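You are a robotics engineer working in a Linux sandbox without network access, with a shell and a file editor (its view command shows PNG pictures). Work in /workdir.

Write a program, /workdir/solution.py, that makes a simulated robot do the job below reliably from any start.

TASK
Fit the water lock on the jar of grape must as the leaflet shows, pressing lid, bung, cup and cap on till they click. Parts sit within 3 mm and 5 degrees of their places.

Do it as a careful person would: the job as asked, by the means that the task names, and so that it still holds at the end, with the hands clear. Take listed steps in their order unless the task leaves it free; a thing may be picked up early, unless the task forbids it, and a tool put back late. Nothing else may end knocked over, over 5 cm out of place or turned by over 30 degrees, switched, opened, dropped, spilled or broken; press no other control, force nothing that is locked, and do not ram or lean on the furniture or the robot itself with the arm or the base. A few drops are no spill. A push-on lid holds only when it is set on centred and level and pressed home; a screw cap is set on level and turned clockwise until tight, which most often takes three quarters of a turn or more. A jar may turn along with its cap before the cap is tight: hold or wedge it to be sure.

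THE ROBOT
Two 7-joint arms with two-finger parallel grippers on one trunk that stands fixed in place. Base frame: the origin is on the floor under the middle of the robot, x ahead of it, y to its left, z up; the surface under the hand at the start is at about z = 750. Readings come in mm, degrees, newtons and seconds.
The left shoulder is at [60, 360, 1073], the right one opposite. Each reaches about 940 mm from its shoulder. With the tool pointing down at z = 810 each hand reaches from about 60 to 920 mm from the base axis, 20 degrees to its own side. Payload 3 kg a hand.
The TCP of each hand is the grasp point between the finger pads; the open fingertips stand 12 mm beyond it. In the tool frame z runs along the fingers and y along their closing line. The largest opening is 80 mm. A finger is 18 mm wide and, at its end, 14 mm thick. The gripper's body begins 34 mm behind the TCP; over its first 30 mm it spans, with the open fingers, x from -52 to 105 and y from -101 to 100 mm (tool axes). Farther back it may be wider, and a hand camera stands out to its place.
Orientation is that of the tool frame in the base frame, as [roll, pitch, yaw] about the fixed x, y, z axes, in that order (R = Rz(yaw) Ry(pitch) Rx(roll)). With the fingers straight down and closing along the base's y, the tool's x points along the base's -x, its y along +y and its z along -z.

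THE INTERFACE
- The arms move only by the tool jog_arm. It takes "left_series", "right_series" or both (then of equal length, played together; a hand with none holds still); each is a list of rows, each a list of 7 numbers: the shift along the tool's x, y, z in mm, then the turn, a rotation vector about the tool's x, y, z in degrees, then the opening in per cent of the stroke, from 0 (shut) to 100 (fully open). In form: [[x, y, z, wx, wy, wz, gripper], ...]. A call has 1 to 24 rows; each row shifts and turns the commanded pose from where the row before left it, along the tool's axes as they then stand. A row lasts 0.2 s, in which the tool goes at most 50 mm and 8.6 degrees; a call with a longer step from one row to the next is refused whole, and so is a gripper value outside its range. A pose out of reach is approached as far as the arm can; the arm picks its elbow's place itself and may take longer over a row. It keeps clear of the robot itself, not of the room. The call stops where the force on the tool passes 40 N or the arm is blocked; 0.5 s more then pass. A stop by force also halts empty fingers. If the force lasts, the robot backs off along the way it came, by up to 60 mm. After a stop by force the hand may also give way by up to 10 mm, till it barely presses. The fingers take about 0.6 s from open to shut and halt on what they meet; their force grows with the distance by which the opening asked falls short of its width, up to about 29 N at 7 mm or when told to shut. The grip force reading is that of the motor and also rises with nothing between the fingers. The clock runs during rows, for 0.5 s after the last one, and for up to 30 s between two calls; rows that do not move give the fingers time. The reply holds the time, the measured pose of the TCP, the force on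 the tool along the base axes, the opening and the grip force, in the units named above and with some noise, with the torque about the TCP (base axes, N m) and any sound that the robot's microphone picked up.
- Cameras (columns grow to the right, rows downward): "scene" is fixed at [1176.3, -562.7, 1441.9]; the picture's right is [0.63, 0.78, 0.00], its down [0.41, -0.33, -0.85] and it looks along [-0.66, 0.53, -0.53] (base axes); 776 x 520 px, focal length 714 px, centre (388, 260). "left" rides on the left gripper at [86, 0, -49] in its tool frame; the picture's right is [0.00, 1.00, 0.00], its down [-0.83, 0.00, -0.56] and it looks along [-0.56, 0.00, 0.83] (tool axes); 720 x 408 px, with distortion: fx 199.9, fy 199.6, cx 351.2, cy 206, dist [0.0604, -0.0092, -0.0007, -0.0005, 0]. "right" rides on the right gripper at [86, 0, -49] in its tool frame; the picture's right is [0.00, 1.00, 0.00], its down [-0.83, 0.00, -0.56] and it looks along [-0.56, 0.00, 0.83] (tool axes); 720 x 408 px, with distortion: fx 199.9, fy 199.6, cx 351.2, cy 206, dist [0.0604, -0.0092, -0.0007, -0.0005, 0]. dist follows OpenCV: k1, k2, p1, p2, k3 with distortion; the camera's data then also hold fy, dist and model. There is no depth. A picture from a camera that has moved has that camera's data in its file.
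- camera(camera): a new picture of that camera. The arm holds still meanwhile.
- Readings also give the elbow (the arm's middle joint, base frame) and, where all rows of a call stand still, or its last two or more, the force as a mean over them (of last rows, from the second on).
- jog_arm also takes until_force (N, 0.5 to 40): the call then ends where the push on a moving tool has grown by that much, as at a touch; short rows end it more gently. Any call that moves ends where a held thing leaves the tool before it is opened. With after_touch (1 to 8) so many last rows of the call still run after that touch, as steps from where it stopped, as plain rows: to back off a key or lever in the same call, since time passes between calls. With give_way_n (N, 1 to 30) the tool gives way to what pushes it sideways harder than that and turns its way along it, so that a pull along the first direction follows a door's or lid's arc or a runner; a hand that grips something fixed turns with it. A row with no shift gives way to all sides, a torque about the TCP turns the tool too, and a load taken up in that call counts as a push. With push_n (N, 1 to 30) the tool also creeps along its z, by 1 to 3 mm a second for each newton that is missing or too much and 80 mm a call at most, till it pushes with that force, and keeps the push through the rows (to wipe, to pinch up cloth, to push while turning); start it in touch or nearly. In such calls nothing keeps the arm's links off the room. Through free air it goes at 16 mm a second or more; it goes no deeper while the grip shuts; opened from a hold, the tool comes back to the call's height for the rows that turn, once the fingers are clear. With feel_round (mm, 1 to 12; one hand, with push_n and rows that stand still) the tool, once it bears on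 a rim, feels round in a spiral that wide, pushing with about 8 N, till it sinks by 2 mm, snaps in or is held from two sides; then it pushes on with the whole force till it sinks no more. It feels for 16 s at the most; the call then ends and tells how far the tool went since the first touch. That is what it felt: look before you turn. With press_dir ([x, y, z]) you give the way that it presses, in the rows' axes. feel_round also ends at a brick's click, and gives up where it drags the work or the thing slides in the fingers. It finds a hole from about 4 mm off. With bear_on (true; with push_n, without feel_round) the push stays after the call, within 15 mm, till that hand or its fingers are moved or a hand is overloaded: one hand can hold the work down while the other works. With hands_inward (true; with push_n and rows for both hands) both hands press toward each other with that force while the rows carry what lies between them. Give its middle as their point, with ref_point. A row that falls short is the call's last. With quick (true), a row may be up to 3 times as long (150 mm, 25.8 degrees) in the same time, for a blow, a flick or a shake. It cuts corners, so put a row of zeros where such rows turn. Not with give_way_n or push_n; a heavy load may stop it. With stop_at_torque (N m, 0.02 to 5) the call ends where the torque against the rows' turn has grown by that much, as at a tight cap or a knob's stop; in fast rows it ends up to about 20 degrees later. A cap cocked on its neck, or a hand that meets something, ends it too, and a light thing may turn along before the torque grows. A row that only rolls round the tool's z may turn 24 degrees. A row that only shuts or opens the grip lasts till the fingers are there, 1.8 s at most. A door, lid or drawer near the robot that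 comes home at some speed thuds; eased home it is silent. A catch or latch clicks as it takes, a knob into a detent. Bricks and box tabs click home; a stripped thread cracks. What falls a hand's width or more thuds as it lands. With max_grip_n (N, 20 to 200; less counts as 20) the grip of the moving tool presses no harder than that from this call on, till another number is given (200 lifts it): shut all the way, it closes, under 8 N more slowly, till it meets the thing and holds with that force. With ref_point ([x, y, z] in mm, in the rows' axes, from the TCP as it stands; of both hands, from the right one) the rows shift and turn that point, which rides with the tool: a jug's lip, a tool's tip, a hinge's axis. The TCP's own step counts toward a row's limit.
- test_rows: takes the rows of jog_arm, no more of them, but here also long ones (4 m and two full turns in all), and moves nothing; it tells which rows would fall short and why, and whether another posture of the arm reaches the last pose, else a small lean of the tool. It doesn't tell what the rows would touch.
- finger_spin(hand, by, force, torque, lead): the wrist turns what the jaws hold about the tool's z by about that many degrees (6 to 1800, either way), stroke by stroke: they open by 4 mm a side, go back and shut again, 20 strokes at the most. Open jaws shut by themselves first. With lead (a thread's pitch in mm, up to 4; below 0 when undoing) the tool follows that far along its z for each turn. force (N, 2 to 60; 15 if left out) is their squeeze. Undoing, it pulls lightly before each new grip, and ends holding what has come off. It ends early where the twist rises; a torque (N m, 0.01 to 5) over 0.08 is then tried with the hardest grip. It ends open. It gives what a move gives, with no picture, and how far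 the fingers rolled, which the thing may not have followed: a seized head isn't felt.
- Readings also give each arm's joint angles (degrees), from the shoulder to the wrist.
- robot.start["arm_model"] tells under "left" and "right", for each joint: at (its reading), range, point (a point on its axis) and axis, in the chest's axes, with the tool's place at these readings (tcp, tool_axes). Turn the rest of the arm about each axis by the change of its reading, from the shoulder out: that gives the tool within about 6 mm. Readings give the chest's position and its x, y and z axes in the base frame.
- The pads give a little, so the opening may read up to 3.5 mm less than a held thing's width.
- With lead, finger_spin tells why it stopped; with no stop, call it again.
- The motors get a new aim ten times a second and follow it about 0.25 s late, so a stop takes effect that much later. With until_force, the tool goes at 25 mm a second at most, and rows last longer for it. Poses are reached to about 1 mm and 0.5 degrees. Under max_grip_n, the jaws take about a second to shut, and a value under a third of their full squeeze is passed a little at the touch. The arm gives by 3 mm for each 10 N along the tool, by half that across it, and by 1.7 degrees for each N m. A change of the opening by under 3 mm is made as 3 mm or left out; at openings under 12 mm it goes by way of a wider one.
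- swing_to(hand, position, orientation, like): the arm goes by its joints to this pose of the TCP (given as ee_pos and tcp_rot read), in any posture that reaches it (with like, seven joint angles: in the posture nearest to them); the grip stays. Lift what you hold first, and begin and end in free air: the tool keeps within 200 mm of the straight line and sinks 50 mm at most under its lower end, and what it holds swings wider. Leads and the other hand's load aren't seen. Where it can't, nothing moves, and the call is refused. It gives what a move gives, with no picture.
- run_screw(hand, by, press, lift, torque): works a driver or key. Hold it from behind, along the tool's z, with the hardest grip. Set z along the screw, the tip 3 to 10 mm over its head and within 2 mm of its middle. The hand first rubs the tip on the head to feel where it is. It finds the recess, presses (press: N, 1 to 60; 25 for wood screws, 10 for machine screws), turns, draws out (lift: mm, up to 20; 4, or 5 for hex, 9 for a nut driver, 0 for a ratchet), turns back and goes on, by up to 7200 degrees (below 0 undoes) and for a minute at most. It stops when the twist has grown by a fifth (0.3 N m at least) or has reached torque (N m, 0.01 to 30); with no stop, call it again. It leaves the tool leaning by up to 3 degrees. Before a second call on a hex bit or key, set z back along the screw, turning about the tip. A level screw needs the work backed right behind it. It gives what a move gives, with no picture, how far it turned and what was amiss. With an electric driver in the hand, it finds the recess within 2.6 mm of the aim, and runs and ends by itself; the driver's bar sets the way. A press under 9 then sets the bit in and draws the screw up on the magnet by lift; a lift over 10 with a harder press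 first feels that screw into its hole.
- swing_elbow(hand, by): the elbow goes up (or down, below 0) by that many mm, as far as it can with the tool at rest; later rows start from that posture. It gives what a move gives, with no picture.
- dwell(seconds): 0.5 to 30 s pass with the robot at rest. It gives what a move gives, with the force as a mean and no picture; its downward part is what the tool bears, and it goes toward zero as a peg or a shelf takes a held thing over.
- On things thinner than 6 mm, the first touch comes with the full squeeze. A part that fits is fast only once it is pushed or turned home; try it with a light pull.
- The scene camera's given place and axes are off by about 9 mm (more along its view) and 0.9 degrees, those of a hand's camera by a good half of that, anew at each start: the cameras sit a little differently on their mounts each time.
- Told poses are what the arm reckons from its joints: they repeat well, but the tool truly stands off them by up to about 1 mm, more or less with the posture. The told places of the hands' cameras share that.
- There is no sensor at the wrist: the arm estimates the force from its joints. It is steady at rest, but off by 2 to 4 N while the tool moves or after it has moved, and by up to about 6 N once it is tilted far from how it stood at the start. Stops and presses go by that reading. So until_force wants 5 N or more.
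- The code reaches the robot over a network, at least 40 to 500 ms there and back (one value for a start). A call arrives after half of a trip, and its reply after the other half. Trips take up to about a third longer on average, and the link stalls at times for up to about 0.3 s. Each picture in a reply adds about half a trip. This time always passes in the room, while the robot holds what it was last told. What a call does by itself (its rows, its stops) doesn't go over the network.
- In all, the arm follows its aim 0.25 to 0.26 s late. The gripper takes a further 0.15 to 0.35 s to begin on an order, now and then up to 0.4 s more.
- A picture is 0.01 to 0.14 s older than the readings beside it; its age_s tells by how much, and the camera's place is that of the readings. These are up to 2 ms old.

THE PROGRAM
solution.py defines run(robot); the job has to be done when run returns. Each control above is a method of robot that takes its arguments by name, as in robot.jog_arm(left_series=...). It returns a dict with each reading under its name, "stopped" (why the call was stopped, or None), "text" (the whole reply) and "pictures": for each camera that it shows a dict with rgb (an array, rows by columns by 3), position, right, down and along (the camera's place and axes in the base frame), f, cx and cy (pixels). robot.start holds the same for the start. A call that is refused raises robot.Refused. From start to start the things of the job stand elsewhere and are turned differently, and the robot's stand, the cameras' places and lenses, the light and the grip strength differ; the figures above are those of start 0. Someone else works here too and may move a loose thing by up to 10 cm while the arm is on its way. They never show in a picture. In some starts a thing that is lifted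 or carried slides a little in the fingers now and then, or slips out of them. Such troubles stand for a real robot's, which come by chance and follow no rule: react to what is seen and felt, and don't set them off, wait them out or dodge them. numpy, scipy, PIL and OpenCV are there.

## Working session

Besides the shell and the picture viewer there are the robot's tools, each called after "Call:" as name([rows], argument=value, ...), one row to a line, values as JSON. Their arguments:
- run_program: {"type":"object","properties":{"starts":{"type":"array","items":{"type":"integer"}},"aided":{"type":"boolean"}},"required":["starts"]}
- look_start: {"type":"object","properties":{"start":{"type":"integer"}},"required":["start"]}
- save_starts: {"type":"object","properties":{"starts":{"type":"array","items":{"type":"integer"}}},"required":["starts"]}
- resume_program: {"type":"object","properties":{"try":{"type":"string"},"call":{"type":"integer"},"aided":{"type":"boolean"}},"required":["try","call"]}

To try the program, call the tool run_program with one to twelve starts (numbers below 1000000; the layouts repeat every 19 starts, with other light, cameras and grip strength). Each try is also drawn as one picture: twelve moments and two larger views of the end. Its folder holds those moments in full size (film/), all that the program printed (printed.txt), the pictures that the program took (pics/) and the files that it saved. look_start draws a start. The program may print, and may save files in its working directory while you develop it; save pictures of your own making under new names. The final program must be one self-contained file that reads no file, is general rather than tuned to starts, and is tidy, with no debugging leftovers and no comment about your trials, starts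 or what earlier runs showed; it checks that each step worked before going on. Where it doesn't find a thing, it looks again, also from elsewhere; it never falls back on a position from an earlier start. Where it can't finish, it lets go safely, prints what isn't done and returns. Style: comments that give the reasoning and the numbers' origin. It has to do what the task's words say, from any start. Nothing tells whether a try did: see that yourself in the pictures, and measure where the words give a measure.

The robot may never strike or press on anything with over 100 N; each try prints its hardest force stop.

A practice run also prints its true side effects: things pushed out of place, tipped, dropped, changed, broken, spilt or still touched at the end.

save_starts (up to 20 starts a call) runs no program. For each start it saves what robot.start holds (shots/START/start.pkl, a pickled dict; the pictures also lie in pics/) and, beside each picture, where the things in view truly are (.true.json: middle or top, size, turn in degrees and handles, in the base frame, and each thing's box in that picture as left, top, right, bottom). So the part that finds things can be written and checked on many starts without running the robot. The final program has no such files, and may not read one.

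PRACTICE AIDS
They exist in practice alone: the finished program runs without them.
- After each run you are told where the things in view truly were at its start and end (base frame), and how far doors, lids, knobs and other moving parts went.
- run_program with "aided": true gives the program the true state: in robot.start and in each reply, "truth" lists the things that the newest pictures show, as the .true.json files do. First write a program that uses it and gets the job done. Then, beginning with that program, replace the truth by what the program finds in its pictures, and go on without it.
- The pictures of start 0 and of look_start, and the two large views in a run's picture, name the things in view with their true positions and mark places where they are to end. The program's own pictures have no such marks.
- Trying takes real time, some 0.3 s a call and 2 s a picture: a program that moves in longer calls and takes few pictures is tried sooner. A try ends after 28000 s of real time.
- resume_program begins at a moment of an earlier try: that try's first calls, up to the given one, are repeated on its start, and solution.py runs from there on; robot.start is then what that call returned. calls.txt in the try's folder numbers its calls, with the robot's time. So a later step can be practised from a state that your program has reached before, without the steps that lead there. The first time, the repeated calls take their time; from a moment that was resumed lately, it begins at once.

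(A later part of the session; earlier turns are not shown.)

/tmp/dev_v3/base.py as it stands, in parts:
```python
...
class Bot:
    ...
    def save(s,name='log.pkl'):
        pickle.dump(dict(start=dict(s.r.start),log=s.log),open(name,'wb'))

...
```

```bash
cd /workdir; sed -n 1,24p solution.py; sed -n 98,128p solution.py; sed -n 290,323p solution.py; sed -n 1180,1343p solution.py
```

```text
"""Fit the water lock on the jar of grape must.

The leaflet's order: lid on the jar, bung into the lid's collar, the cup's stem into the bung,
bell (closed end up) into the cup, cap on the cup.  All but the bell are pressed till they click.

Every part is round, so each is modelled as a few coaxial tubes.  The same models serve to
measure a part (their edges are fitted to the hand cameras' pictures), to tell what hides what,
and to keep the hand and arm clear.  Units are mm, degrees, newtons and pixels; a pose is a
4 x 4 matrix, in the base frame unless said otherwise.
"""
import contextlib
import itertools
from collections import namedtuple

import cv2
import numpy as np
from scipy import linalg
from scipy.spatial.transform import Rotation

# ------------------------------------------------------------------------------------ geometry

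X, Y, Z = np.eye(3)



# -------------------------------------------------------------------------------------- things

TABLE = 750.0                # the task's height of the work surface
BOARD = TABLE + 8            # top of the wine board

# Tubes as (inner radius, outer radius, from, to) up the part's own axis, as the part sits in the
# finished lock.  The sizes were measured in close pictures and with the jaws.
TUBES = {
    "jar": [(0, 56, 0, 128), (0, 50, 128, 142), (0, 41, 142, 165)],
    "lid": [(41.5, 44.6, 0, 10), (13, 44.6, 10, 12.5), (13, 19, 12.5, 29)],
    "bung": [(4.9, 12.55, 0, 13.7), (4.9, 17, 13.7, 26)],
    "cup": [(0, 4.2, 0, 26), (0, 20.7, 26, 29), (19.5, 20.7, 29, 81)],
    "bell": [(9.7, 11.25, 0, 38), (0, 11.25, 38, 40)],
    "cap": [(21.7, 24, 0, 11), (0, 24, 11, 14)],
    "holder": [(5.5, 18, 0, 28)],
}
# Dark lines as (radius, height): the glass jar's rim and the clear cup's fill line.
LINES = {"jar": [(38.9, 166)], "cup": [(20.8, 54)]}
BEVEL = 0.8                  # the parts' edges are broken by about this much
# Height of each part's foot over the jar's foot when the part is home.
SEAT = {"lid": 155.0, "bung": 170.0, "cup": 171.0, "bell": 200.5, "cap": 241.0}
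ORDER = list(SEAT)
# The band that the jaws take, as (radius, from, to), and the least and the wanted length of it
# on the pads.  The bell is taken by its very top: the fingers must stay out of the cup.
BAND = {"lid": (19, 13, 29, 9, 13), "bung": (17, 14, 26, 6, 9), "cup": (21, 26, 81, 12, 18),
        "bell": (11.5, 0, 40, 6, 8), "cap": (24, 0, 14, 7, 10)}


class Round:
    """A round thing: coaxial tubes about the z of its pose T."""
SIDE = {"left": 1, "right": -1}
CAMERA_AT = np.array([86.0, 0, -49])            # the hand camera in the tool frame, as given
CAMERA_ALONG = unit(np.array([-0.56, 0, 0.83]))
FINGER_TIP, FINGER_HALF = 12.0, 9.0             # tips beyond the TCP; half a finger's width


def other(hand):
    return HANDS[1 - HANDS.index(hand)]


def grid_of_balls(xs, ys, zs, radius):
    return [(x, y, z, radius) for x in xs for y in ys for z in zs]


def finger_balls(gap):
    """Balls (x, y, z, radius) in the tool frame that fill both fingers at an opening."""
    one = np.array(grid_of_balls((-7.5, 0, 7.5), (1.5, 7, 12.5), (10.5, 5, -1), 2.0)
                   + grid_of_balls((-3, 3), (8,), (-6,), 7.5)
                   + grid_of_balls((-3, 3), (13,), (-15,), 8.0)
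                   + grid_of_balls((-3, 3), (18,), (-26,), 9.0)) + [0, gap / 2, 0, 0]
    return np.vstack([one, one * [1, -1, 1, 1]])


def hand_balls(hand):
    """The same for the gripper's body, camera and last wrist link, with 3 mm to spare."""
    return np.array(
        grid_of_balls((-11, 11), np.linspace(-89, 89, 11), (-47,), 16)           # body, low end
        + grid_of_balls((-16, 16), np.linspace(-85, 85, 9), (-70, -90, -108), 19)
        + grid_of_balls((-41,), (-7, 7), (-48, -64, -80), 14)                    # box on its back
        + [(90, 0, -56, 25), (70, 0, -72, 14), (55, 0, -83, 14), (40, 0, -94, 14)]    # camera
        + grid_of_balls((0,), (0,), (-128, -160, -190, -220, -250), 51)          # wrist
        + grid_of_balls((-14, 14), (SIDE[hand] * 42, SIDE[hand] * 62), (-128,), 31), float)


            if merit(rival) > best.agreement + 0.07:
                best = rival
    return best, best is not unmoved


# ------------------------------------------------------------------------------ choosing grasps

APPROACH = 55.0              # the hand comes straight down, and goes straight up, this far
STAND_OFF = 120.0            # the same for a hand that comes at the other hand

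# Grips are tool poses in the part's frame; lean is the tool's tilt against the part's axis.
Grips = namedtuple("Grips", "poses leans costs")
Hold = namedtuple("Hold", "cost hand grip lean tool opening above")


def some(grips, which):
    return Grips(*(values[which] for values in grips))


def cheapest_per(groups, costs):
    """Index of the least finite cost in each group; groups has a row of keys for each cost."""
    order = np.argsort(costs)[:np.isfinite(costs).sum()]
    return order[np.unique(groups[order], axis=0, return_index=True)[1]]


def want(room, least, enough):
    """A cost of 1 at the least room that will do, 0 with enough, and no way with less."""
    return np.where(room < least, np.inf, ramp(room, enough, least) ** 2)


def all_grips(name):
    """Every way to close the jaws across a part's band, short of the roll round its axis."""
    radius, low, high, least, wanted = BAND[name]
    lean, across, up = (a.ravel() for a in np.meshgrid(
        np.arange(-170, 181, 10), np.arange(-9, 10, 3), np.arange(low - 9, high + 10, 1.5)))
    poses = pose(tool_down(0, lean)[:, :3, :3], np.outer(across, X) + np.outer(up, Z))
    line = apply(inv(poses), np.outer(np.arange(low + 0.25, high, 0.5), Z))
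    # The pads are 18 x 21 mm; their outer 2 mm are left for errors.
    on_pad = (np.abs(line[..., 0]) < FINGER_HALF - 2) & (np.abs(line[..., 2] - 2) < 9)
    off_middle = np.sum(on_pad * np.abs(line[..., 0]), 1) / on_pad.sum(1).clip(1)
    grips = Grips(poses, lean, want(on_pad.sum(1) / 2, least, wanted) + off_middle / 8)
    grips = some(grips, np.isfinite(grips.costs))
    aloft = shift(2000 * Z)                      # well clear of the table
    room = Driver.hand_room("left", aloft @ grips.poses, [Round(name, aloft)], 2 * radius + 8)
    return some(grips._replace(costs=grips.costs + want(room, 1.5, 3)), room >= 1.5)


def seating_grips(name, seat, stack):
    """The grips with which the hand stays clear of the stack when the part is on its seat."""
    grips = all_grips(name)
    grips = some(grips, (grips.leans >= -40) & (grips.leans <= 80))
    room = np.minimum(*(Driver.hand_room("left", seat.T @ grips.poses, stack, 2 * BAND[name][0] + more)
                        for more in (0, 12)))
    # Straight grips press best, and with a lean under 0 the part hides its seat from the camera.
    costs = grips.costs + want(room, 1.5, 3) + (grips.leans / np.where(grips.leans < 0, 25, 50)) ** 2
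    if name == "bell":
        # The more room there is, the less far it will drop; past a lean of 50 degrees the camera
        # is too low to see the stack well.
        costs += ramp(room, 12, 0) + (grips.leans - 50).clip(0) / 10
    return some(grips._replace(costs=costs), np.isfinite(costs))


def holds(driver, hand, part, grips, things):
    """For each lean, the best of these grips with which a hand can take or leave the part."""
    width = 2 * BAND[part.name][0]
    rolls = np.arange(0, 360, 15)
    which, roll = (a.ravel() for a in np.meshgrid(np.arange(len(grips.poses)), rolls))
    tools = part.T @ turn(Z, roll) @ grips.poses[which]
    floors = [thing for thing in things if thing.name == "board"]
    others = [thing for thing in things if thing.name != "board"]

    # First only the fingertips' corners against the ground, as that is quick.
    corners = np.array([(x, s * (width / 2 + y), FINGER_TIP) for x in (-FINGER_HALF, FINGER_HALF)
                        for s in (-1, 1) for y in (0, 20)])
    costs = grips.costs[which] + want(clearance(apply(tools, corners), 0, floors), 1.8, 3.5)
    costs[tools[:, 2, 2] > -0.1] = np.inf
    groups = np.column_stack([grips.leans[which], roll, grips.poses[which, 2, 3] // 7])
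    keep = cheapest_per(groups, costs)
    which, tools, groups, costs = which[keep], tools[keep], groups[keep], costs[keep]

    # The open jaws share the room there is between the part and its neighbours.
    way = [moved(tools, up * Z) for up in (0, 15, 35, APPROACH)]
    body = hand_balls(hand)
    body_room = np.min([clearance(apply(T, body[:, :3]), body[:, 3], things) for T in way], 0)
    costs += 2 * want(body_room, 1, 12)
    openings, margins, room = width + np.array([7, 12, 18, 26]), [], np.inf
    for opening in (width + 2, *openings):
        balls = finger_balls(opening)
        centres = np.hstack([apply(T, balls[:, :3]) for T in way[:2]])
        radii = np.tile(balls[:, 3], 2)
        on_ground = clearance(centres, radii, floors) < 0.5
        room = np.minimum(room, np.where(on_ground, -1, clearance(centres + 100 * Z, radii, [
            thing.at(moved(thing.T, 100 * Z)) for thing in others])))
        margins.append(np.minimum(room, (opening - width) / 2))
    margins = np.array(margins[1:])
    costs += 2 * want(margins.max(0), 1.0, 8)
    keep = cheapest_per(groups[:, :2], costs)
    if not len(keep):
        return []

    q, effort = driver.postures(hand, tools[keep], things)
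    above, worst = driver.follow(hand, q, [T[keep] for T in way[2:]], things)
    costs = costs[keep] + np.maximum(effort, worst)
    return [Hold(costs[i], hand, which[keep[i]], groups[keep[i], 0], tools[keep[i]],
                 openings[margins[:, keep[i]].argmax()], above[i])
            for i in cheapest_per(groups[keep, :1], costs)]


def carries(driver, takes, grips, goal, things):
    """(cost, take, leave) for those holds on a part with which it can be left at the goal."""
    found = []
    for hand in HANDS:
        own = {take.lean: take for take in takes if take.hand == hand}
        if own:
            used = some(grips, [take.grip for take in own.values()])
            found += [(own[leave.lean].cost + leave.cost, own[leave.lean], leave) for leave in
                      holds(driver, hand, goal, used._replace(costs=0 * used.costs), things)]
    return sorted(found, key=lambda carry: carry[0])


def meeting(driver, giver, grip, things):
    """Postures for passing a part over, the hands facing each other: the giver's, the taker's at
    its stand-off, and the taker's grip rolled a quarter turn from the giver's."""
    taker, held = other(giver), driver.load[giver]
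    ways = list(itertools.product((450, 600), (950, 1100), (-30, 0, 30), range(0, 360, 45), (-90, 90)))
    tools = np.array([shift([x, 0, z]) @ turn(Z, yaw) @ turn(X, 90 * SIDE[taker]) @ turn(Z, roll)
                      for x, z, yaw, roll, _ in ways])
    grips = turn(Z, [way[-1] for way in ways]) @ grip
    offers = tools @ inv(grips) @ inv(held.T)
    offer, giving = driver.postures(giver, offers, things)
    q, taking = driver.postures(taker, tools, things)
    ready, coming = driver.follow(taker, q, [tools @ shift(-STAND_OFF * Z)], things)
    _, going = driver.follow(giver, offer, [offers @ shift(-STAND_OFF * Z)], things)
    room = np.min([driver.hand_room(hand, T @ shift(-back * Z), things, driver.OPEN)
                   for hand, T in ((giver, offers), (taker, tools)) for back in (0, STAND_OFF)], 0)
    cost = np.maximum(giving, going) + np.maximum(taking, coming) + want(room, 15, 40)
    cost += tools[:, 2, 3] / 200                 # low is better, in case the part falls
    if not np.isfinite(cost.min()):
        raise Trouble("the hands have no place to meet")
    return offer[cost.argmin()], ready[cost.argmin()], grips[cost.argmin()]


# ------------------------------------------------------------------------------------- the job

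# Nothing on the table stands higher than the leaflet, so the survey keeps over this roof.
ROOF = Block("roof", shift([700, 0, TABLE]), [(500, 275), (-500, 275), (-500, 0), (500, 0)], 2400)
# Survey views for the left hand, as the eye's place from the jar and the tool's yaw; the right
# hand's are mirrored.  They go round the jar, so that nothing stays behind it.
SURVEY = (((-150, 100, 1140), 0), ((-10, 240, 1130), -80), ((120, 70, 1140), -160))
# Close looks at the stack, as (mm toward the robot, mm up) from a part's top.  The bell shows only
# through the cup's mouth, so it needs the steep ones.
CLOSE_EYES, STEEP_EYES = ((80, 110), (110, 150)), ((45, 122), (60, 160))
BELL_RISE = 30.0             # the bell is let go at most this far over its seat


def flat_ways(name):
    """The ways to put a part down: standing, or lying with its top toward the robot, as that is
    the easiest to take for seating.  The cup can't stand on its stem."""
    ways = [] if name == "cup" else [np.eye(4)]
    if name in LYING:
        ways += [turn(Z, yaw) @ turn(Y, LYING[name][0]) for yaw in (180, 135, 225, 90, 270)]
    return [Round(name, T) for T in ways]
```

```bash
cd /workdir; for d in runs/0*; do f=$d/printed.txt; [ -f $f ] && grep -H -i "left the tool\|don't hold\|not seen as it should" $f | sed 's/; the commanded.*//' | cut -c1-170; done | tail -60
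```

```text
runs/010_start47/printed.txt:Trouble: the jaws read 28 mm: they don't hold the bung.
runs/010_start47/printed.txt:Trouble: the jaws read 27 mm: they don't hold the bung.
runs/010_start47/printed.txt:Trouble: the jaws read 27 mm: they don't hold the bung.
runs/010_start47/printed.txt:Trouble: the jaws read 28 mm: they don't hold the bung.
runs/010_start47/printed.txt:    raise Trouble(f"the jaws read {self.driver.gap(hand):.0f} mm: they don't hold the {name}")
runs/010_start47/printed.txt:<run_path>.Trouble: the jaws read 28 mm: they don't hold the bung
runs/016_start74/printed.txt:Trouble: a swing of the right arm stopped: stopped (right hand): the held thing left the tool
runs/017_start92/printed.txt:Trouble: a swing of the right arm stopped: stopped (right hand): the held thing left the tool
runs/018_start104/printed.txt:Trouble: a swing of the right arm stopped: stopped (right hand): the held thing left the tool
runs/018_start109/printed.txt:Trouble: a swing of the left arm stopped: stopped (left hand): the held thing left the tool
runs/019_start104/printed.txt:Trouble: a swing of the left arm stopped: stopped (left hand): the held thing left the tool
runs/019_start104/printed.txt:Trouble: a swing of the left arm stopped: stopped (left hand): the held thing left the tool
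runs/019_start104/printed.txt:Trouble: a swing of the right arm stopped: stopped (left hand): the held thing left the tool
runs/019_start104/printed.txt:Trouble: a swing of the left arm stopped: stopped (left hand): the held thing left the tool
runs/021_start114/printed.txt:    raise Trouble(f"the jaws read {self.driver.gap(hand):.0f} mm: they don't hold the {name}")
runs/021_start114/printed.txt:<run_path>.Trouble: the jaws read 47 mm: they don't hold the bung
runs/023_start120/printed.txt:Trouble: a swing of the left arm stopped: stopped (left hand): the held thing left the tool
runs/023_start120/printed.txt:Trouble: a swing of the right arm stopped: stopped (right hand): the held thing left the tool
runs/024_start204/printed.txt:Trouble: a swing stopped (right hand): the held thing left the tool
runs/024_start205/printed.txt:Trouble: a swing stopped (left hand): the held thing left the tool
runs/024_start208/printed.txt:Trouble: the lift of the bell stopped in row 7 (right hand): the held thing left the tool
runs/025_start213/printed.txt:Trouble: the lift of the bell stopped in row 12 (right hand): the held thing left the tool
runs/031_start246/printed.txt:Trouble: a swing stopped (left hand): the held thing left the tool
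runs/036_start263/printed.txt:Trouble: a swing stopped (right hand): the held thing left the tool
runs/040_start313/printed.txt:Trouble: the lift of the cap stopped in row 6 (left hand): the held thing left the tool
runs/040_start319/printed.txt:Trouble: a swing stopped (left hand): the held thing left the tool
runs/040_start319/printed.txt:Trouble: a swing stopped (left hand): the held thing left the tool
runs/040_start319/printed.txt:Trouble: a swing stopped (right hand): the held thing left the tool
runs/040_start321/printed.txt:Trouble: the jaws read 0 mm: they don't hold the bung.
```

```bash
cd /workdir; cmp solution.py dev/final_v4.py && echo final; cat runs/037_start300/printed.txt
```

```text
final
The lid is fitted.
The bung is fitted.
The cup is fitted.
The bell is fitted.
The cap is fitted.
The water lock is fitted.
```

Call:
run_program(starts=[324,325,326,327,328,329,330,331,332,333,338,357])

```text
start 324: the program ran to its end; ended at 438 s after 317 calls; force stops 0; side effects: none; picture: runs/045_start324/film.png
truly, at the start (base frame, mm): water lock bell middle [818.0, 21.0, 778.0], turned 74.0 degrees; collared lid middle [692.0, -229.0, 772.0], turned -110.0 degrees; rubber bung middle [789.0, -175.0, 771.0], turned -2.0 degrees; water lock cup middle [605.0, 83.0, 779.0], turned -118.0 degrees; vented cap middle [780.0, 80.0, 765.0], turned -87.0 degrees; water lock leaflet middle [440.0, -379.0, 883.0], turned 91.0 degrees; jar of grape must middle [670.0, -75.0, 840.0], turned 90.0 degrees; wine board middle [690.0, -75.0, 768.0], turned 90.0 degrees
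truly, at the end (base frame, mm): water lock bell middle [670.0, -76.0, 979.0], turned 104.0 degrees; collared lid middle [670.0, -75.0, 928.0], turned -20.0 degrees; rubber bung middle [670.0, -75.0, 941.0], turned -76.0 degrees; water lock cup middle [670.0, -75.0, 969.0], turned 49.0 degrees; vented cap middle [670.0, -75.0, 1006.0], turned -87.0 degrees; water lock leaflet middle [440.0, -379.0, 883.0], turned 91.0 degrees
The lid is fitted.
The bung is fitted.
The cup is fitted.
The bell is fitted.
The cap is fitted.
The water lock is fitted.

start 325: the program ran to its end; ended at 580 s after 470 calls; force stops 0; side effects: none; picture: runs/045_start325/film.png
truly, at the start (base frame, mm): water lock bell middle [838.0, 193.0, 761.0], turned -59.0 degrees; collared lid middle [783.0, -210.0, 772.0], turned -96.0 degrees; rubber bung middle [772.0, -91.0, 771.0], turned -135.0 degrees; water lock cup middle [566.0, 87.0, 779.0], turned -52.0 degrees; vented cap middle [750.0, 82.0, 765.0], turned 106.0 degrees; water lock leaflet middle [428.0, -282.0, 883.0], turned 91.0 degrees; jar of grape must middle [670.0, -25.0, 840.0], turned 90.0 degrees; wine board middle [690.0, -25.0, 768.0], turned 90.0 degrees
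truly, at the end (base frame, mm): water lock bell middle [669.0, -25.0, 979.0], turned -132.0 degrees; collared lid middle [670.0, -25.0, 928.0], turned -6.0 degrees; rubber bung middle [670.0, -25.0, 941.0], turned 150.0 degrees; water lock cup middle [670.0, -25.0, 969.0], turned -74.0 degrees; vented cap middle [670.0, -25.0, 1007.0], turned 162.0 degrees; water lock leaflet middle [428.0, -282.0, 883.0], turned 91.0 degrees
Moving the cup to a better place.
Moving the bell to a better place.
The lid is fitted.
The bung is fitted.
The cup is fitted.
The bell is fitted.
The cap is fitted.
The water lock is fitted.

start 326: the program ran to its end; ended at 407 s after 331 calls; force stops 0; side effects: none; picture: runs/045_start326/film.png
truly, at the start (base frame, mm): water lock bell middle [658.0, -316.0, 778.0], turned 35.0 degrees; collared lid middle [560.0, -299.0, 772.0], turned -36.0 degrees; rubber bung middle [630.0, -21.0, 771.0], turned -172.0 degrees; water lock cup middle [491.0, 74.0, 779.0], turned 26.0 degrees; vented cap middle [694.0, 0.0, 765.0], turned 10.0 degrees; water lock leaflet middle [334.0, -359.0, 883.0], turned 92.0 degrees; jar of grape must middle [570.0, -125.0, 840.0], turned 90.0 degrees; wine board middle [590.0, -125.0, 768.0], turned 90.0 degrees
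truly, at the end (base frame, mm): water lock bell middle [571.0, -126.0, 979.0], turned -12.0 degrees; collared lid middle [571.0, -126.0, 928.0], turned 57.0 degrees; rubber bung middle [571.0, -126.0, 941.0], turned -133.0 degrees; water lock cup middle [571.0, -126.0, 969.0], turned 22.0 degrees; vented cap middle [572.0, -126.0, 1007.0], turned -154.0 degrees; water lock leaflet middle [334.0, -359.0, 883.0], turned 92.0 degrees
The lid is fitted.
The bung is fitted.
The cup is fitted.
The bell is fitted.
The cap is fitted.
The water lock is fitted.

start 327: the program ran to its end; ended at 567 s after 428 calls; force stops 0; side effects: none; picture: runs/045_start327/film.png
truly, at the start (base frame, mm): water lock bell middle [798.0, -201.0, 761.0], turned -90.0 degrees; collared lid middle [585.0, -270.0, 772.0], turned 90.0 degrees; rubber bung middle [716.0, -184.0, 771.0], turned -29.0 degrees; water lock cup middle [607.0, 32.0, 779.0], turned 154.0 degrees; vented cap middle [768.0, -66.0, 765.0], turned 26.0 degrees; water lock leaflet middle [365.0, -387.0, 883.0], turned 87.0 degrees; jar of grape must middle [620.0, -125.0, 840.0], turned 90.0 degrees; wine board middle [640.0, -125.0, 768.0], turned 90.0 degrees
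truly, at the end (base frame, mm): water lock bell middle [620.0, -125.0, 979.0], turned -33.0 degrees; collared lid middle [620.0, -125.0, 928.0], turned 137.0 degrees; rubber bung middle [620.0, -125.0, 941.0], turned -135.0 degrees; water lock cup middle [620.0, -125.0, 969.0], turned -49.0 degrees; vented cap middle [620.0, -125.0, 1006.0], turned -112.0 degrees; water lock leaflet middle [365.0, -387.0, 883.0], turned 87.0 degrees
Moving the bell to a better place.
Trouble: the lid is not where it was seen.
The lid is fitted.
The bung is fitted.
The cup is fitted.
The bell is fitted.
The cap is fitted.
The water lock is fitted.

start 328: the program ran to its end; ended at 518 s after 415 calls; force stops 0; side effects: none; picture: runs/045_start328/film.png
truly, at the start (base frame, mm): water lock bell middle [678.0, -121.0, 778.0], turned -70.0 degrees; collared lid middle [682.0, -244.0, 772.0], turned 126.0 degrees; rubber bung middle [643.0, 16.0, 771.0], turned 89.0 degrees; water lock cup middle [512.0, 140.0, 779.0], turned 117.0 degrees; vented cap middle [699.0, 84.0, 765.0], turned -23.0 degrees; water lock leaflet middle [323.0, -364.0, 883.0], turned 86.0 degrees; jar of grape must middle [570.0, -75.0, 840.0], turned 90.0 degrees; wine board middle [590.0, -75.0, 768.0], turned 90.0 degrees
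truly, at the end (base frame, mm): water lock bell middle [569.0, -76.0, 979.0], turned -67.0 degrees; collared lid middle [570.0, -75.0, 928.0], turned 96.0 degrees; rubber bung middle [570.0, -75.0, 941.0], turned -163.0 degrees; water lock cup middle [570.0, -75.0, 969.0], turned -6.0 degrees; vented cap middle [571.0, -75.0, 1007.0], turned -50.0 degrees; water lock leaflet middle [323.0, -364.0, 883.0], turned 86.0 degrees
Moving the cup to a better place.
The lid is fitted.
The bung is fitted.
The cup is fitted.
The bell is fitted.
The cap is fitted.
The water lock is fitted.

start 329: the program ran to its end; ended at 510 s after 385 calls; force stops 0; side effects: none; picture: runs/045_start329/film.png
truly, at the start (base frame, mm): water lock bell middle [715.0, -70.0, 778.0], turned 81.0 degrees; collared lid middle [731.0, -187.0, 771.0], turned 135.0 degrees; rubber bung middle [621.0, -217.0, 771.0], turned 39.0 degrees; water lock cup middle [478.0, 187.0, 779.0], turned -144.0 degrees; vented cap middle [726.0, 13.0, 764.0], turned -166.0 degrees; water lock leaflet middle [338.0, -358.0, 883.0], turned 92.0 degrees; jar of grape must middle [570.0, -25.0, 840.0], turned 90.0 degrees; wine board middle [590.0, -25.0, 768.0], turned 90.0 degrees
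truly, at the end (base frame, mm): water lock bell middle [570.0, -25.0, 979.0], turned -24.0 degrees; collared lid middle [570.0, -25.0, 928.0], turned -180.0 degrees; rubber bung middle [570.0, -25.0, 941.0], turned 112.0 degrees; water lock cup middle [570.0, -25.0, 969.0], turned 10.0 degrees; vented cap middle [571.0, -25.0, 1007.0], turned -152.0 degrees; water lock leaflet middle [338.0, -358.0, 883.0], turned 92.0 degrees
Moving the cup to a better place.
The lid is fitted.
The bung is fitted.
The cup is fitted.
The bell is fitted.
The cap is fitted.
The water lock is fitted.

start 330: the program ran to its end; ended at 518 s after 417 calls; force stops 0; side effects: none; picture: runs/045_start330/film.png
truly, at the start (base frame, mm): water lock bell middle [510.0, 167.0, 761.0], turned -88.0 degrees; collared lid middle [707.0, 107.0, 772.0], turned -152.0 degrees; rubber bung middle [559.0, 9.0, 771.0], turned -43.0 degrees; water lock cup middle [779.0, -117.0, 779.0], turned -22.0 degrees; vented cap middle [624.0, -133.0, 765.0], turned 157.0 degrees; jar of grape must middle [680.0, -25.0, 840.0], turned -90.0 degrees; wine board middle [660.0, -25.0, 768.0], turned -90.0 degrees
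truly, at the end (base frame, mm): water lock bell middle [679.0, -25.0, 979.0], turned 176.0 degrees; collared lid middle [680.0, -25.0, 928.0], turned 165.0 degrees; rubber bung middle [680.0, -25.0, 941.0], turned -13.0 degrees; water lock cup middle [680.0, -25.0, 969.0], turned -77.0 degrees; vented cap middle [680.0, -25.0, 1006.0], turned 172.0 degrees
Moving the cup to a better place.
The lid is fitted.
The bung is fitted.
The cup is fitted.
The bell is fitted.
The cap is fitted.
The water lock is fitted.

start 331: the program ran to its end; ended at 462 s after 323 calls; force stops 0; side effects: none; picture: runs/045_start331/film.png
truly, at the start (base frame, mm): water lock bell middle [715.0, -200.0, 778.0], turned 178.0 degrees; collared lid middle [563.0, -284.0, 772.0], turned -81.0 degrees; rubber bung middle [635.0, 38.0, 771.0], turned 103.0 degrees; water lock cup middle [517.0, 87.0, 779.0], turned -77.0 degrees; vented cap middle [679.0, -29.0, 765.0], turned -111.0 degrees; jar of grape must middle [570.0, -75.0, 840.0], turned 90.0 degrees; water lock leaflet middle [319.0, -369.0, 883.0], turned 92.0 degrees; wine board middle [590.0, -75.0, 768.0], turned 90.0 degrees
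truly, at the end (base frame, mm): water lock bell middle [571.0, -76.0, 979.0], turned 28.0 degrees; collared lid middle [571.0, -76.0, 928.0], turned -140.0 degrees; rubber bung middle [571.0, -76.0, 941.0], turned 118.0 degrees; water lock cup middle [571.0, -76.0, 969.0], turned 62.0 degrees; vented cap middle [571.0, -76.0, 1006.0], turned -47.0 degrees; water lock leaflet middle [319.0, -369.0, 883.0], turned 92.0 degrees
The lid is fitted.
The bung is fitted.
The cup is fitted.
The bell is fitted.
The cap is fitted.
The water lock is fitted.

start 332: the program ran to its end; ended at 437 s after 364 calls; force stops 0; side effects: none; picture: runs/045_start332/film.png
truly, at the start (base frame, mm): water lock bell middle [533.0, 112.0, 778.0], turned 51.0 degrees; collared lid middle [678.0, 160.0, 772.0], turned -85.0 degrees; rubber bung middle [609.0, -167.0, 771.0], turned -22.0 degrees; water lock cup middle [759.0, -168.0, 779.0], turned -175.0 degrees; vented cap middle [523.0, -122.0, 763.0], turned -142.0 degrees; jar of grape must middle [680.0, -25.0, 840.0], turned -90.0 degrees; wine board middle [660.0, -25.0, 768.0], turned -90.0 degrees; water lock leaflet middle [934.0, 276.0, 883.0], turned -93.0 degrees
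truly, at the end (base frame, mm): water lock bell middle [681.0, -24.0, 979.0], turned 26.0 degrees; collared lid middle [681.0, -25.0, 928.0], turned -147.0 degrees; rubber bung middle [681.0, -25.0, 941.0], turned 46.0 degrees; water lock cup middle [681.0, -25.0, 969.0], turned -49.0 degrees; vented cap middle [681.0, -25.0, 1006.0], turned 41.0 degrees
The lid is fitted.
Trouble: the bung is not where it was seen.
The bung is fitted.
The cup is fitted.
The bell is fitted.
The cap is fitted.
The water lock is fitted.

start 333: the program ran to its end; ended at 500 s after 407 calls; force stops 0; side effects: none; picture: runs/045_start333/film.png
truly, at the start (base frame, mm): water lock bell middle [715.0, 168.0, 761.0], turned 177.0 degrees; collared lid middle [559.0, -276.0, 772.0], turned 141.0 degrees; rubber bung middle [663.0, -145.0, 771.0], turned 161.0 degrees; water lock cup middle [567.0, 162.0, 773.0], turned 125.0 degrees; vented cap middle [630.0, 95.0, 765.0], turned 90.0 degrees; jar of grape must middle [570.0, -75.0, 840.0], turned 90.0 degrees; water lock leaflet middle [306.0, -342.0, 883.0], turned 90.0 degrees; wine board middle [590.0, -75.0, 768.0], turned 90.0 degrees
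truly, at the end (base frame, mm): water lock bell middle [569.0, -75.0, 979.0], turned -122.0 degrees; collared lid middle [570.0, -75.0, 928.0], turned 135.0 degrees; rubber bung middle [570.0, -75.0, 941.0], turned 59.0 degrees; water lock cup middle [570.0, -75.0, 969.0], turned 42.0 degrees; vented cap middle [570.0, -76.0, 1007.0], turned -165.0 degrees; water lock leaflet middle [306.0, -342.0, 883.0], turned 90.0 degrees
Trouble: the lift of the lid stopped in row 12 (right hand): the held thing left the tool; the commanded pose is now the measured one.
The lid is fitted.
The bung is fitted.
The cup is fitted.
The bell is fitted.
The cap is fitted.
The water lock is fitted.

start 338: the program ran to its end; ended at 390 s after 320 calls; force stops 0; side effects: none; picture: runs/045_start338/film.png
truly, at the start (base frame, mm): water lock bell middle [689.0, 88.0, 778.0], turned 29.0 degrees; collared lid middle [583.0, -221.0, 772.0], turned 151.0 degrees; rubber bung middle [719.0, -210.0, 771.0], turned 5.0 degrees; water lock cup middle [606.0, 291.0, 771.0], turned -113.0 degrees; vented cap middle [659.0, 151.0, 765.0], turned 71.0 degrees; jar of grape must middle [620.0, -25.0, 840.0], turned 90.0 degrees; water lock leaflet middle [382.0, -298.0, 883.0], turned 94.0 degrees; wine board middle [640.0, -25.0, 768.0], turned 90.0 degrees
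truly, at the end (base frame, mm): water lock bell middle [620.0, -26.0, 979.0], turned 74.0 degrees; collared lid middle [621.0, -26.0, 928.0], turned 152.0 degrees; rubber bung middle [621.0, -26.0, 941.0], turned 2.0 degrees; water lock cup middle [621.0, -26.0, 969.0], turned -21.0 degrees; vented cap middle [621.0, -26.0, 1007.0], turned 85.0 degrees; water lock leaflet middle [382.0, -298.0, 883.0], turned 94.0 degrees
The lid is fitted.
The bung is fitted.
The cup is fitted.
The bell is fitted.
The cap is fitted.
The water lock is fitted.

start 357: the program ran to its end; ended at 410 s after 317 calls; force stops 0; side effects: none; picture: runs/045_start357/film.png
truly, at the start (base frame, mm): water lock bell middle [689.0, 88.0, 778.0], turned 29.0 degrees; collared lid middle [583.0, -221.0, 772.0], turned 151.0 degrees; rubber bung middle [719.0, -210.0, 771.0], turned 5.0 degrees; water lock cup middle [606.0, 291.0, 771.0], turned -113.0 degrees; vented cap middle [659.0, 151.0, 765.0], turned 71.0 degrees; jar of grape must middle [620.0, -25.0, 840.0], turned 90.0 degrees; water lock leaflet middle [382.0, -298.0, 883.0], turned 94.0 degrees; wine board middle [640.0, -25.0, 768.0], turned 90.0 degrees
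truly, at the end (base frame, mm): water lock bell middle [622.0, -25.0, 979.0], turned 59.0 degrees; collared lid middle [621.0, -25.0, 928.0], turned 150.0 degrees; rubber bung middle [621.0, -25.0, 941.0], turned 5.0 degrees; water lock cup middle [621.0, -25.0, 969.0], turned -32.0 degrees; vented cap middle [621.0, -26.0, 1007.0], turned 101.0 degrees; water lock leaflet middle [382.0, -298.0, 883.0], turned 94.0 degrees
The lid is fitted.
The bung is fitted.
The cup is fitted.
The bell is fitted.
The cap is fitted.
The water lock is fitted.
```

```bash
cd /workdir/dev; python t_end.py 045; cd ..; python - <<'E'
from PIL import Image, ImageDraw
import glob
ds=sorted(glob.glob('runs/045_start*'))
W,H=400,268
im=Image.new('RGB',(W*4,H*3))
for i,d in enumerate(ds):
    p=Image.open(sorted(glob.glob(d+'/film/*.png'))[-1]).convert('RGB').resize((W,H))
    ImageDraw.Draw(p).text((5,5),d[-3:],fill=(255,255,0))
    im.paste(p,((i%4)*W,(i//4)*H))
im.save('dev/v2.png')
E
cmp solution.py dev/final_v4.py && echo final; grep -n "open(\|pickle\|truth\|imwrite\|\.save(" solution.py
```

```text
final
```

View /workdir/dev/v.png

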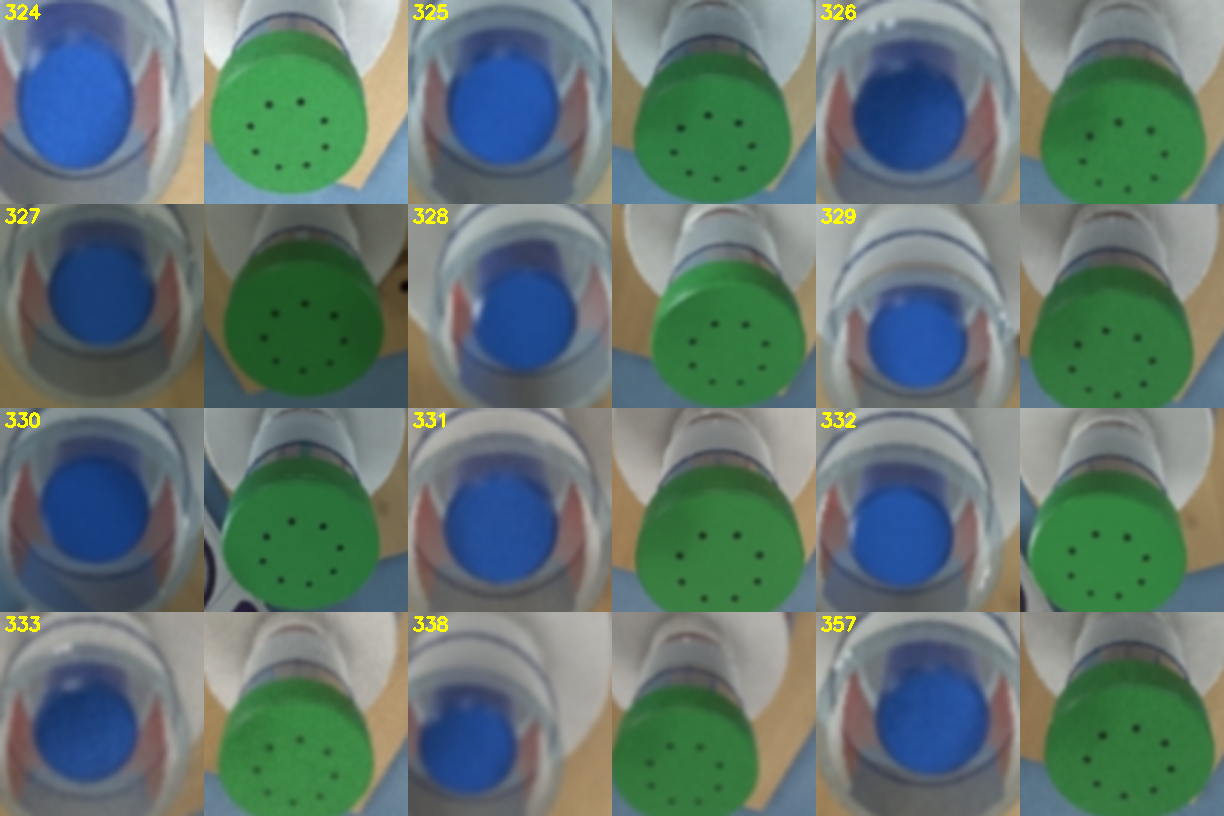

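View /workdir/dev/v2.png

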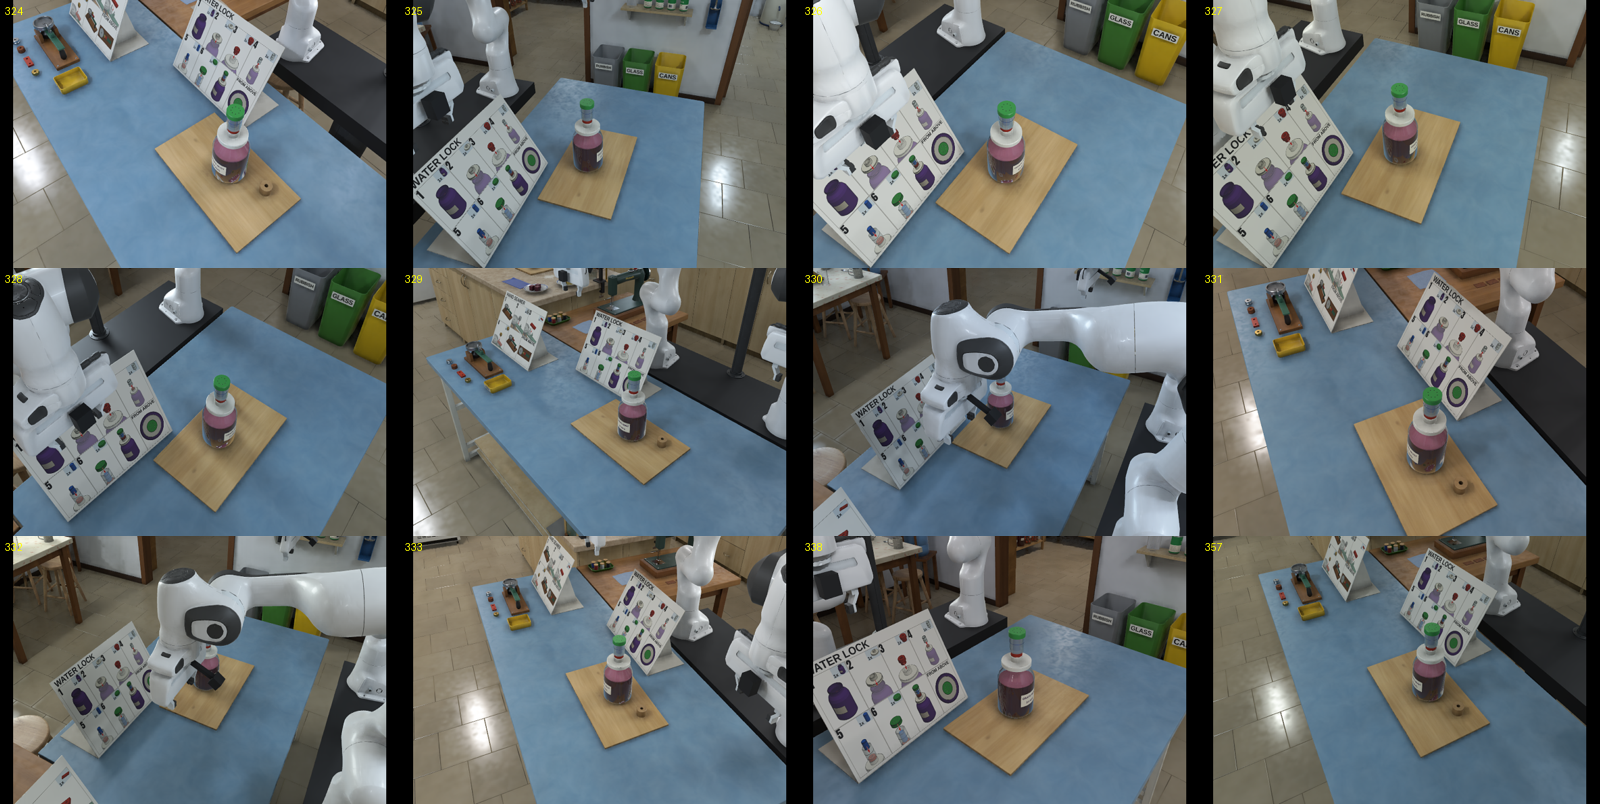

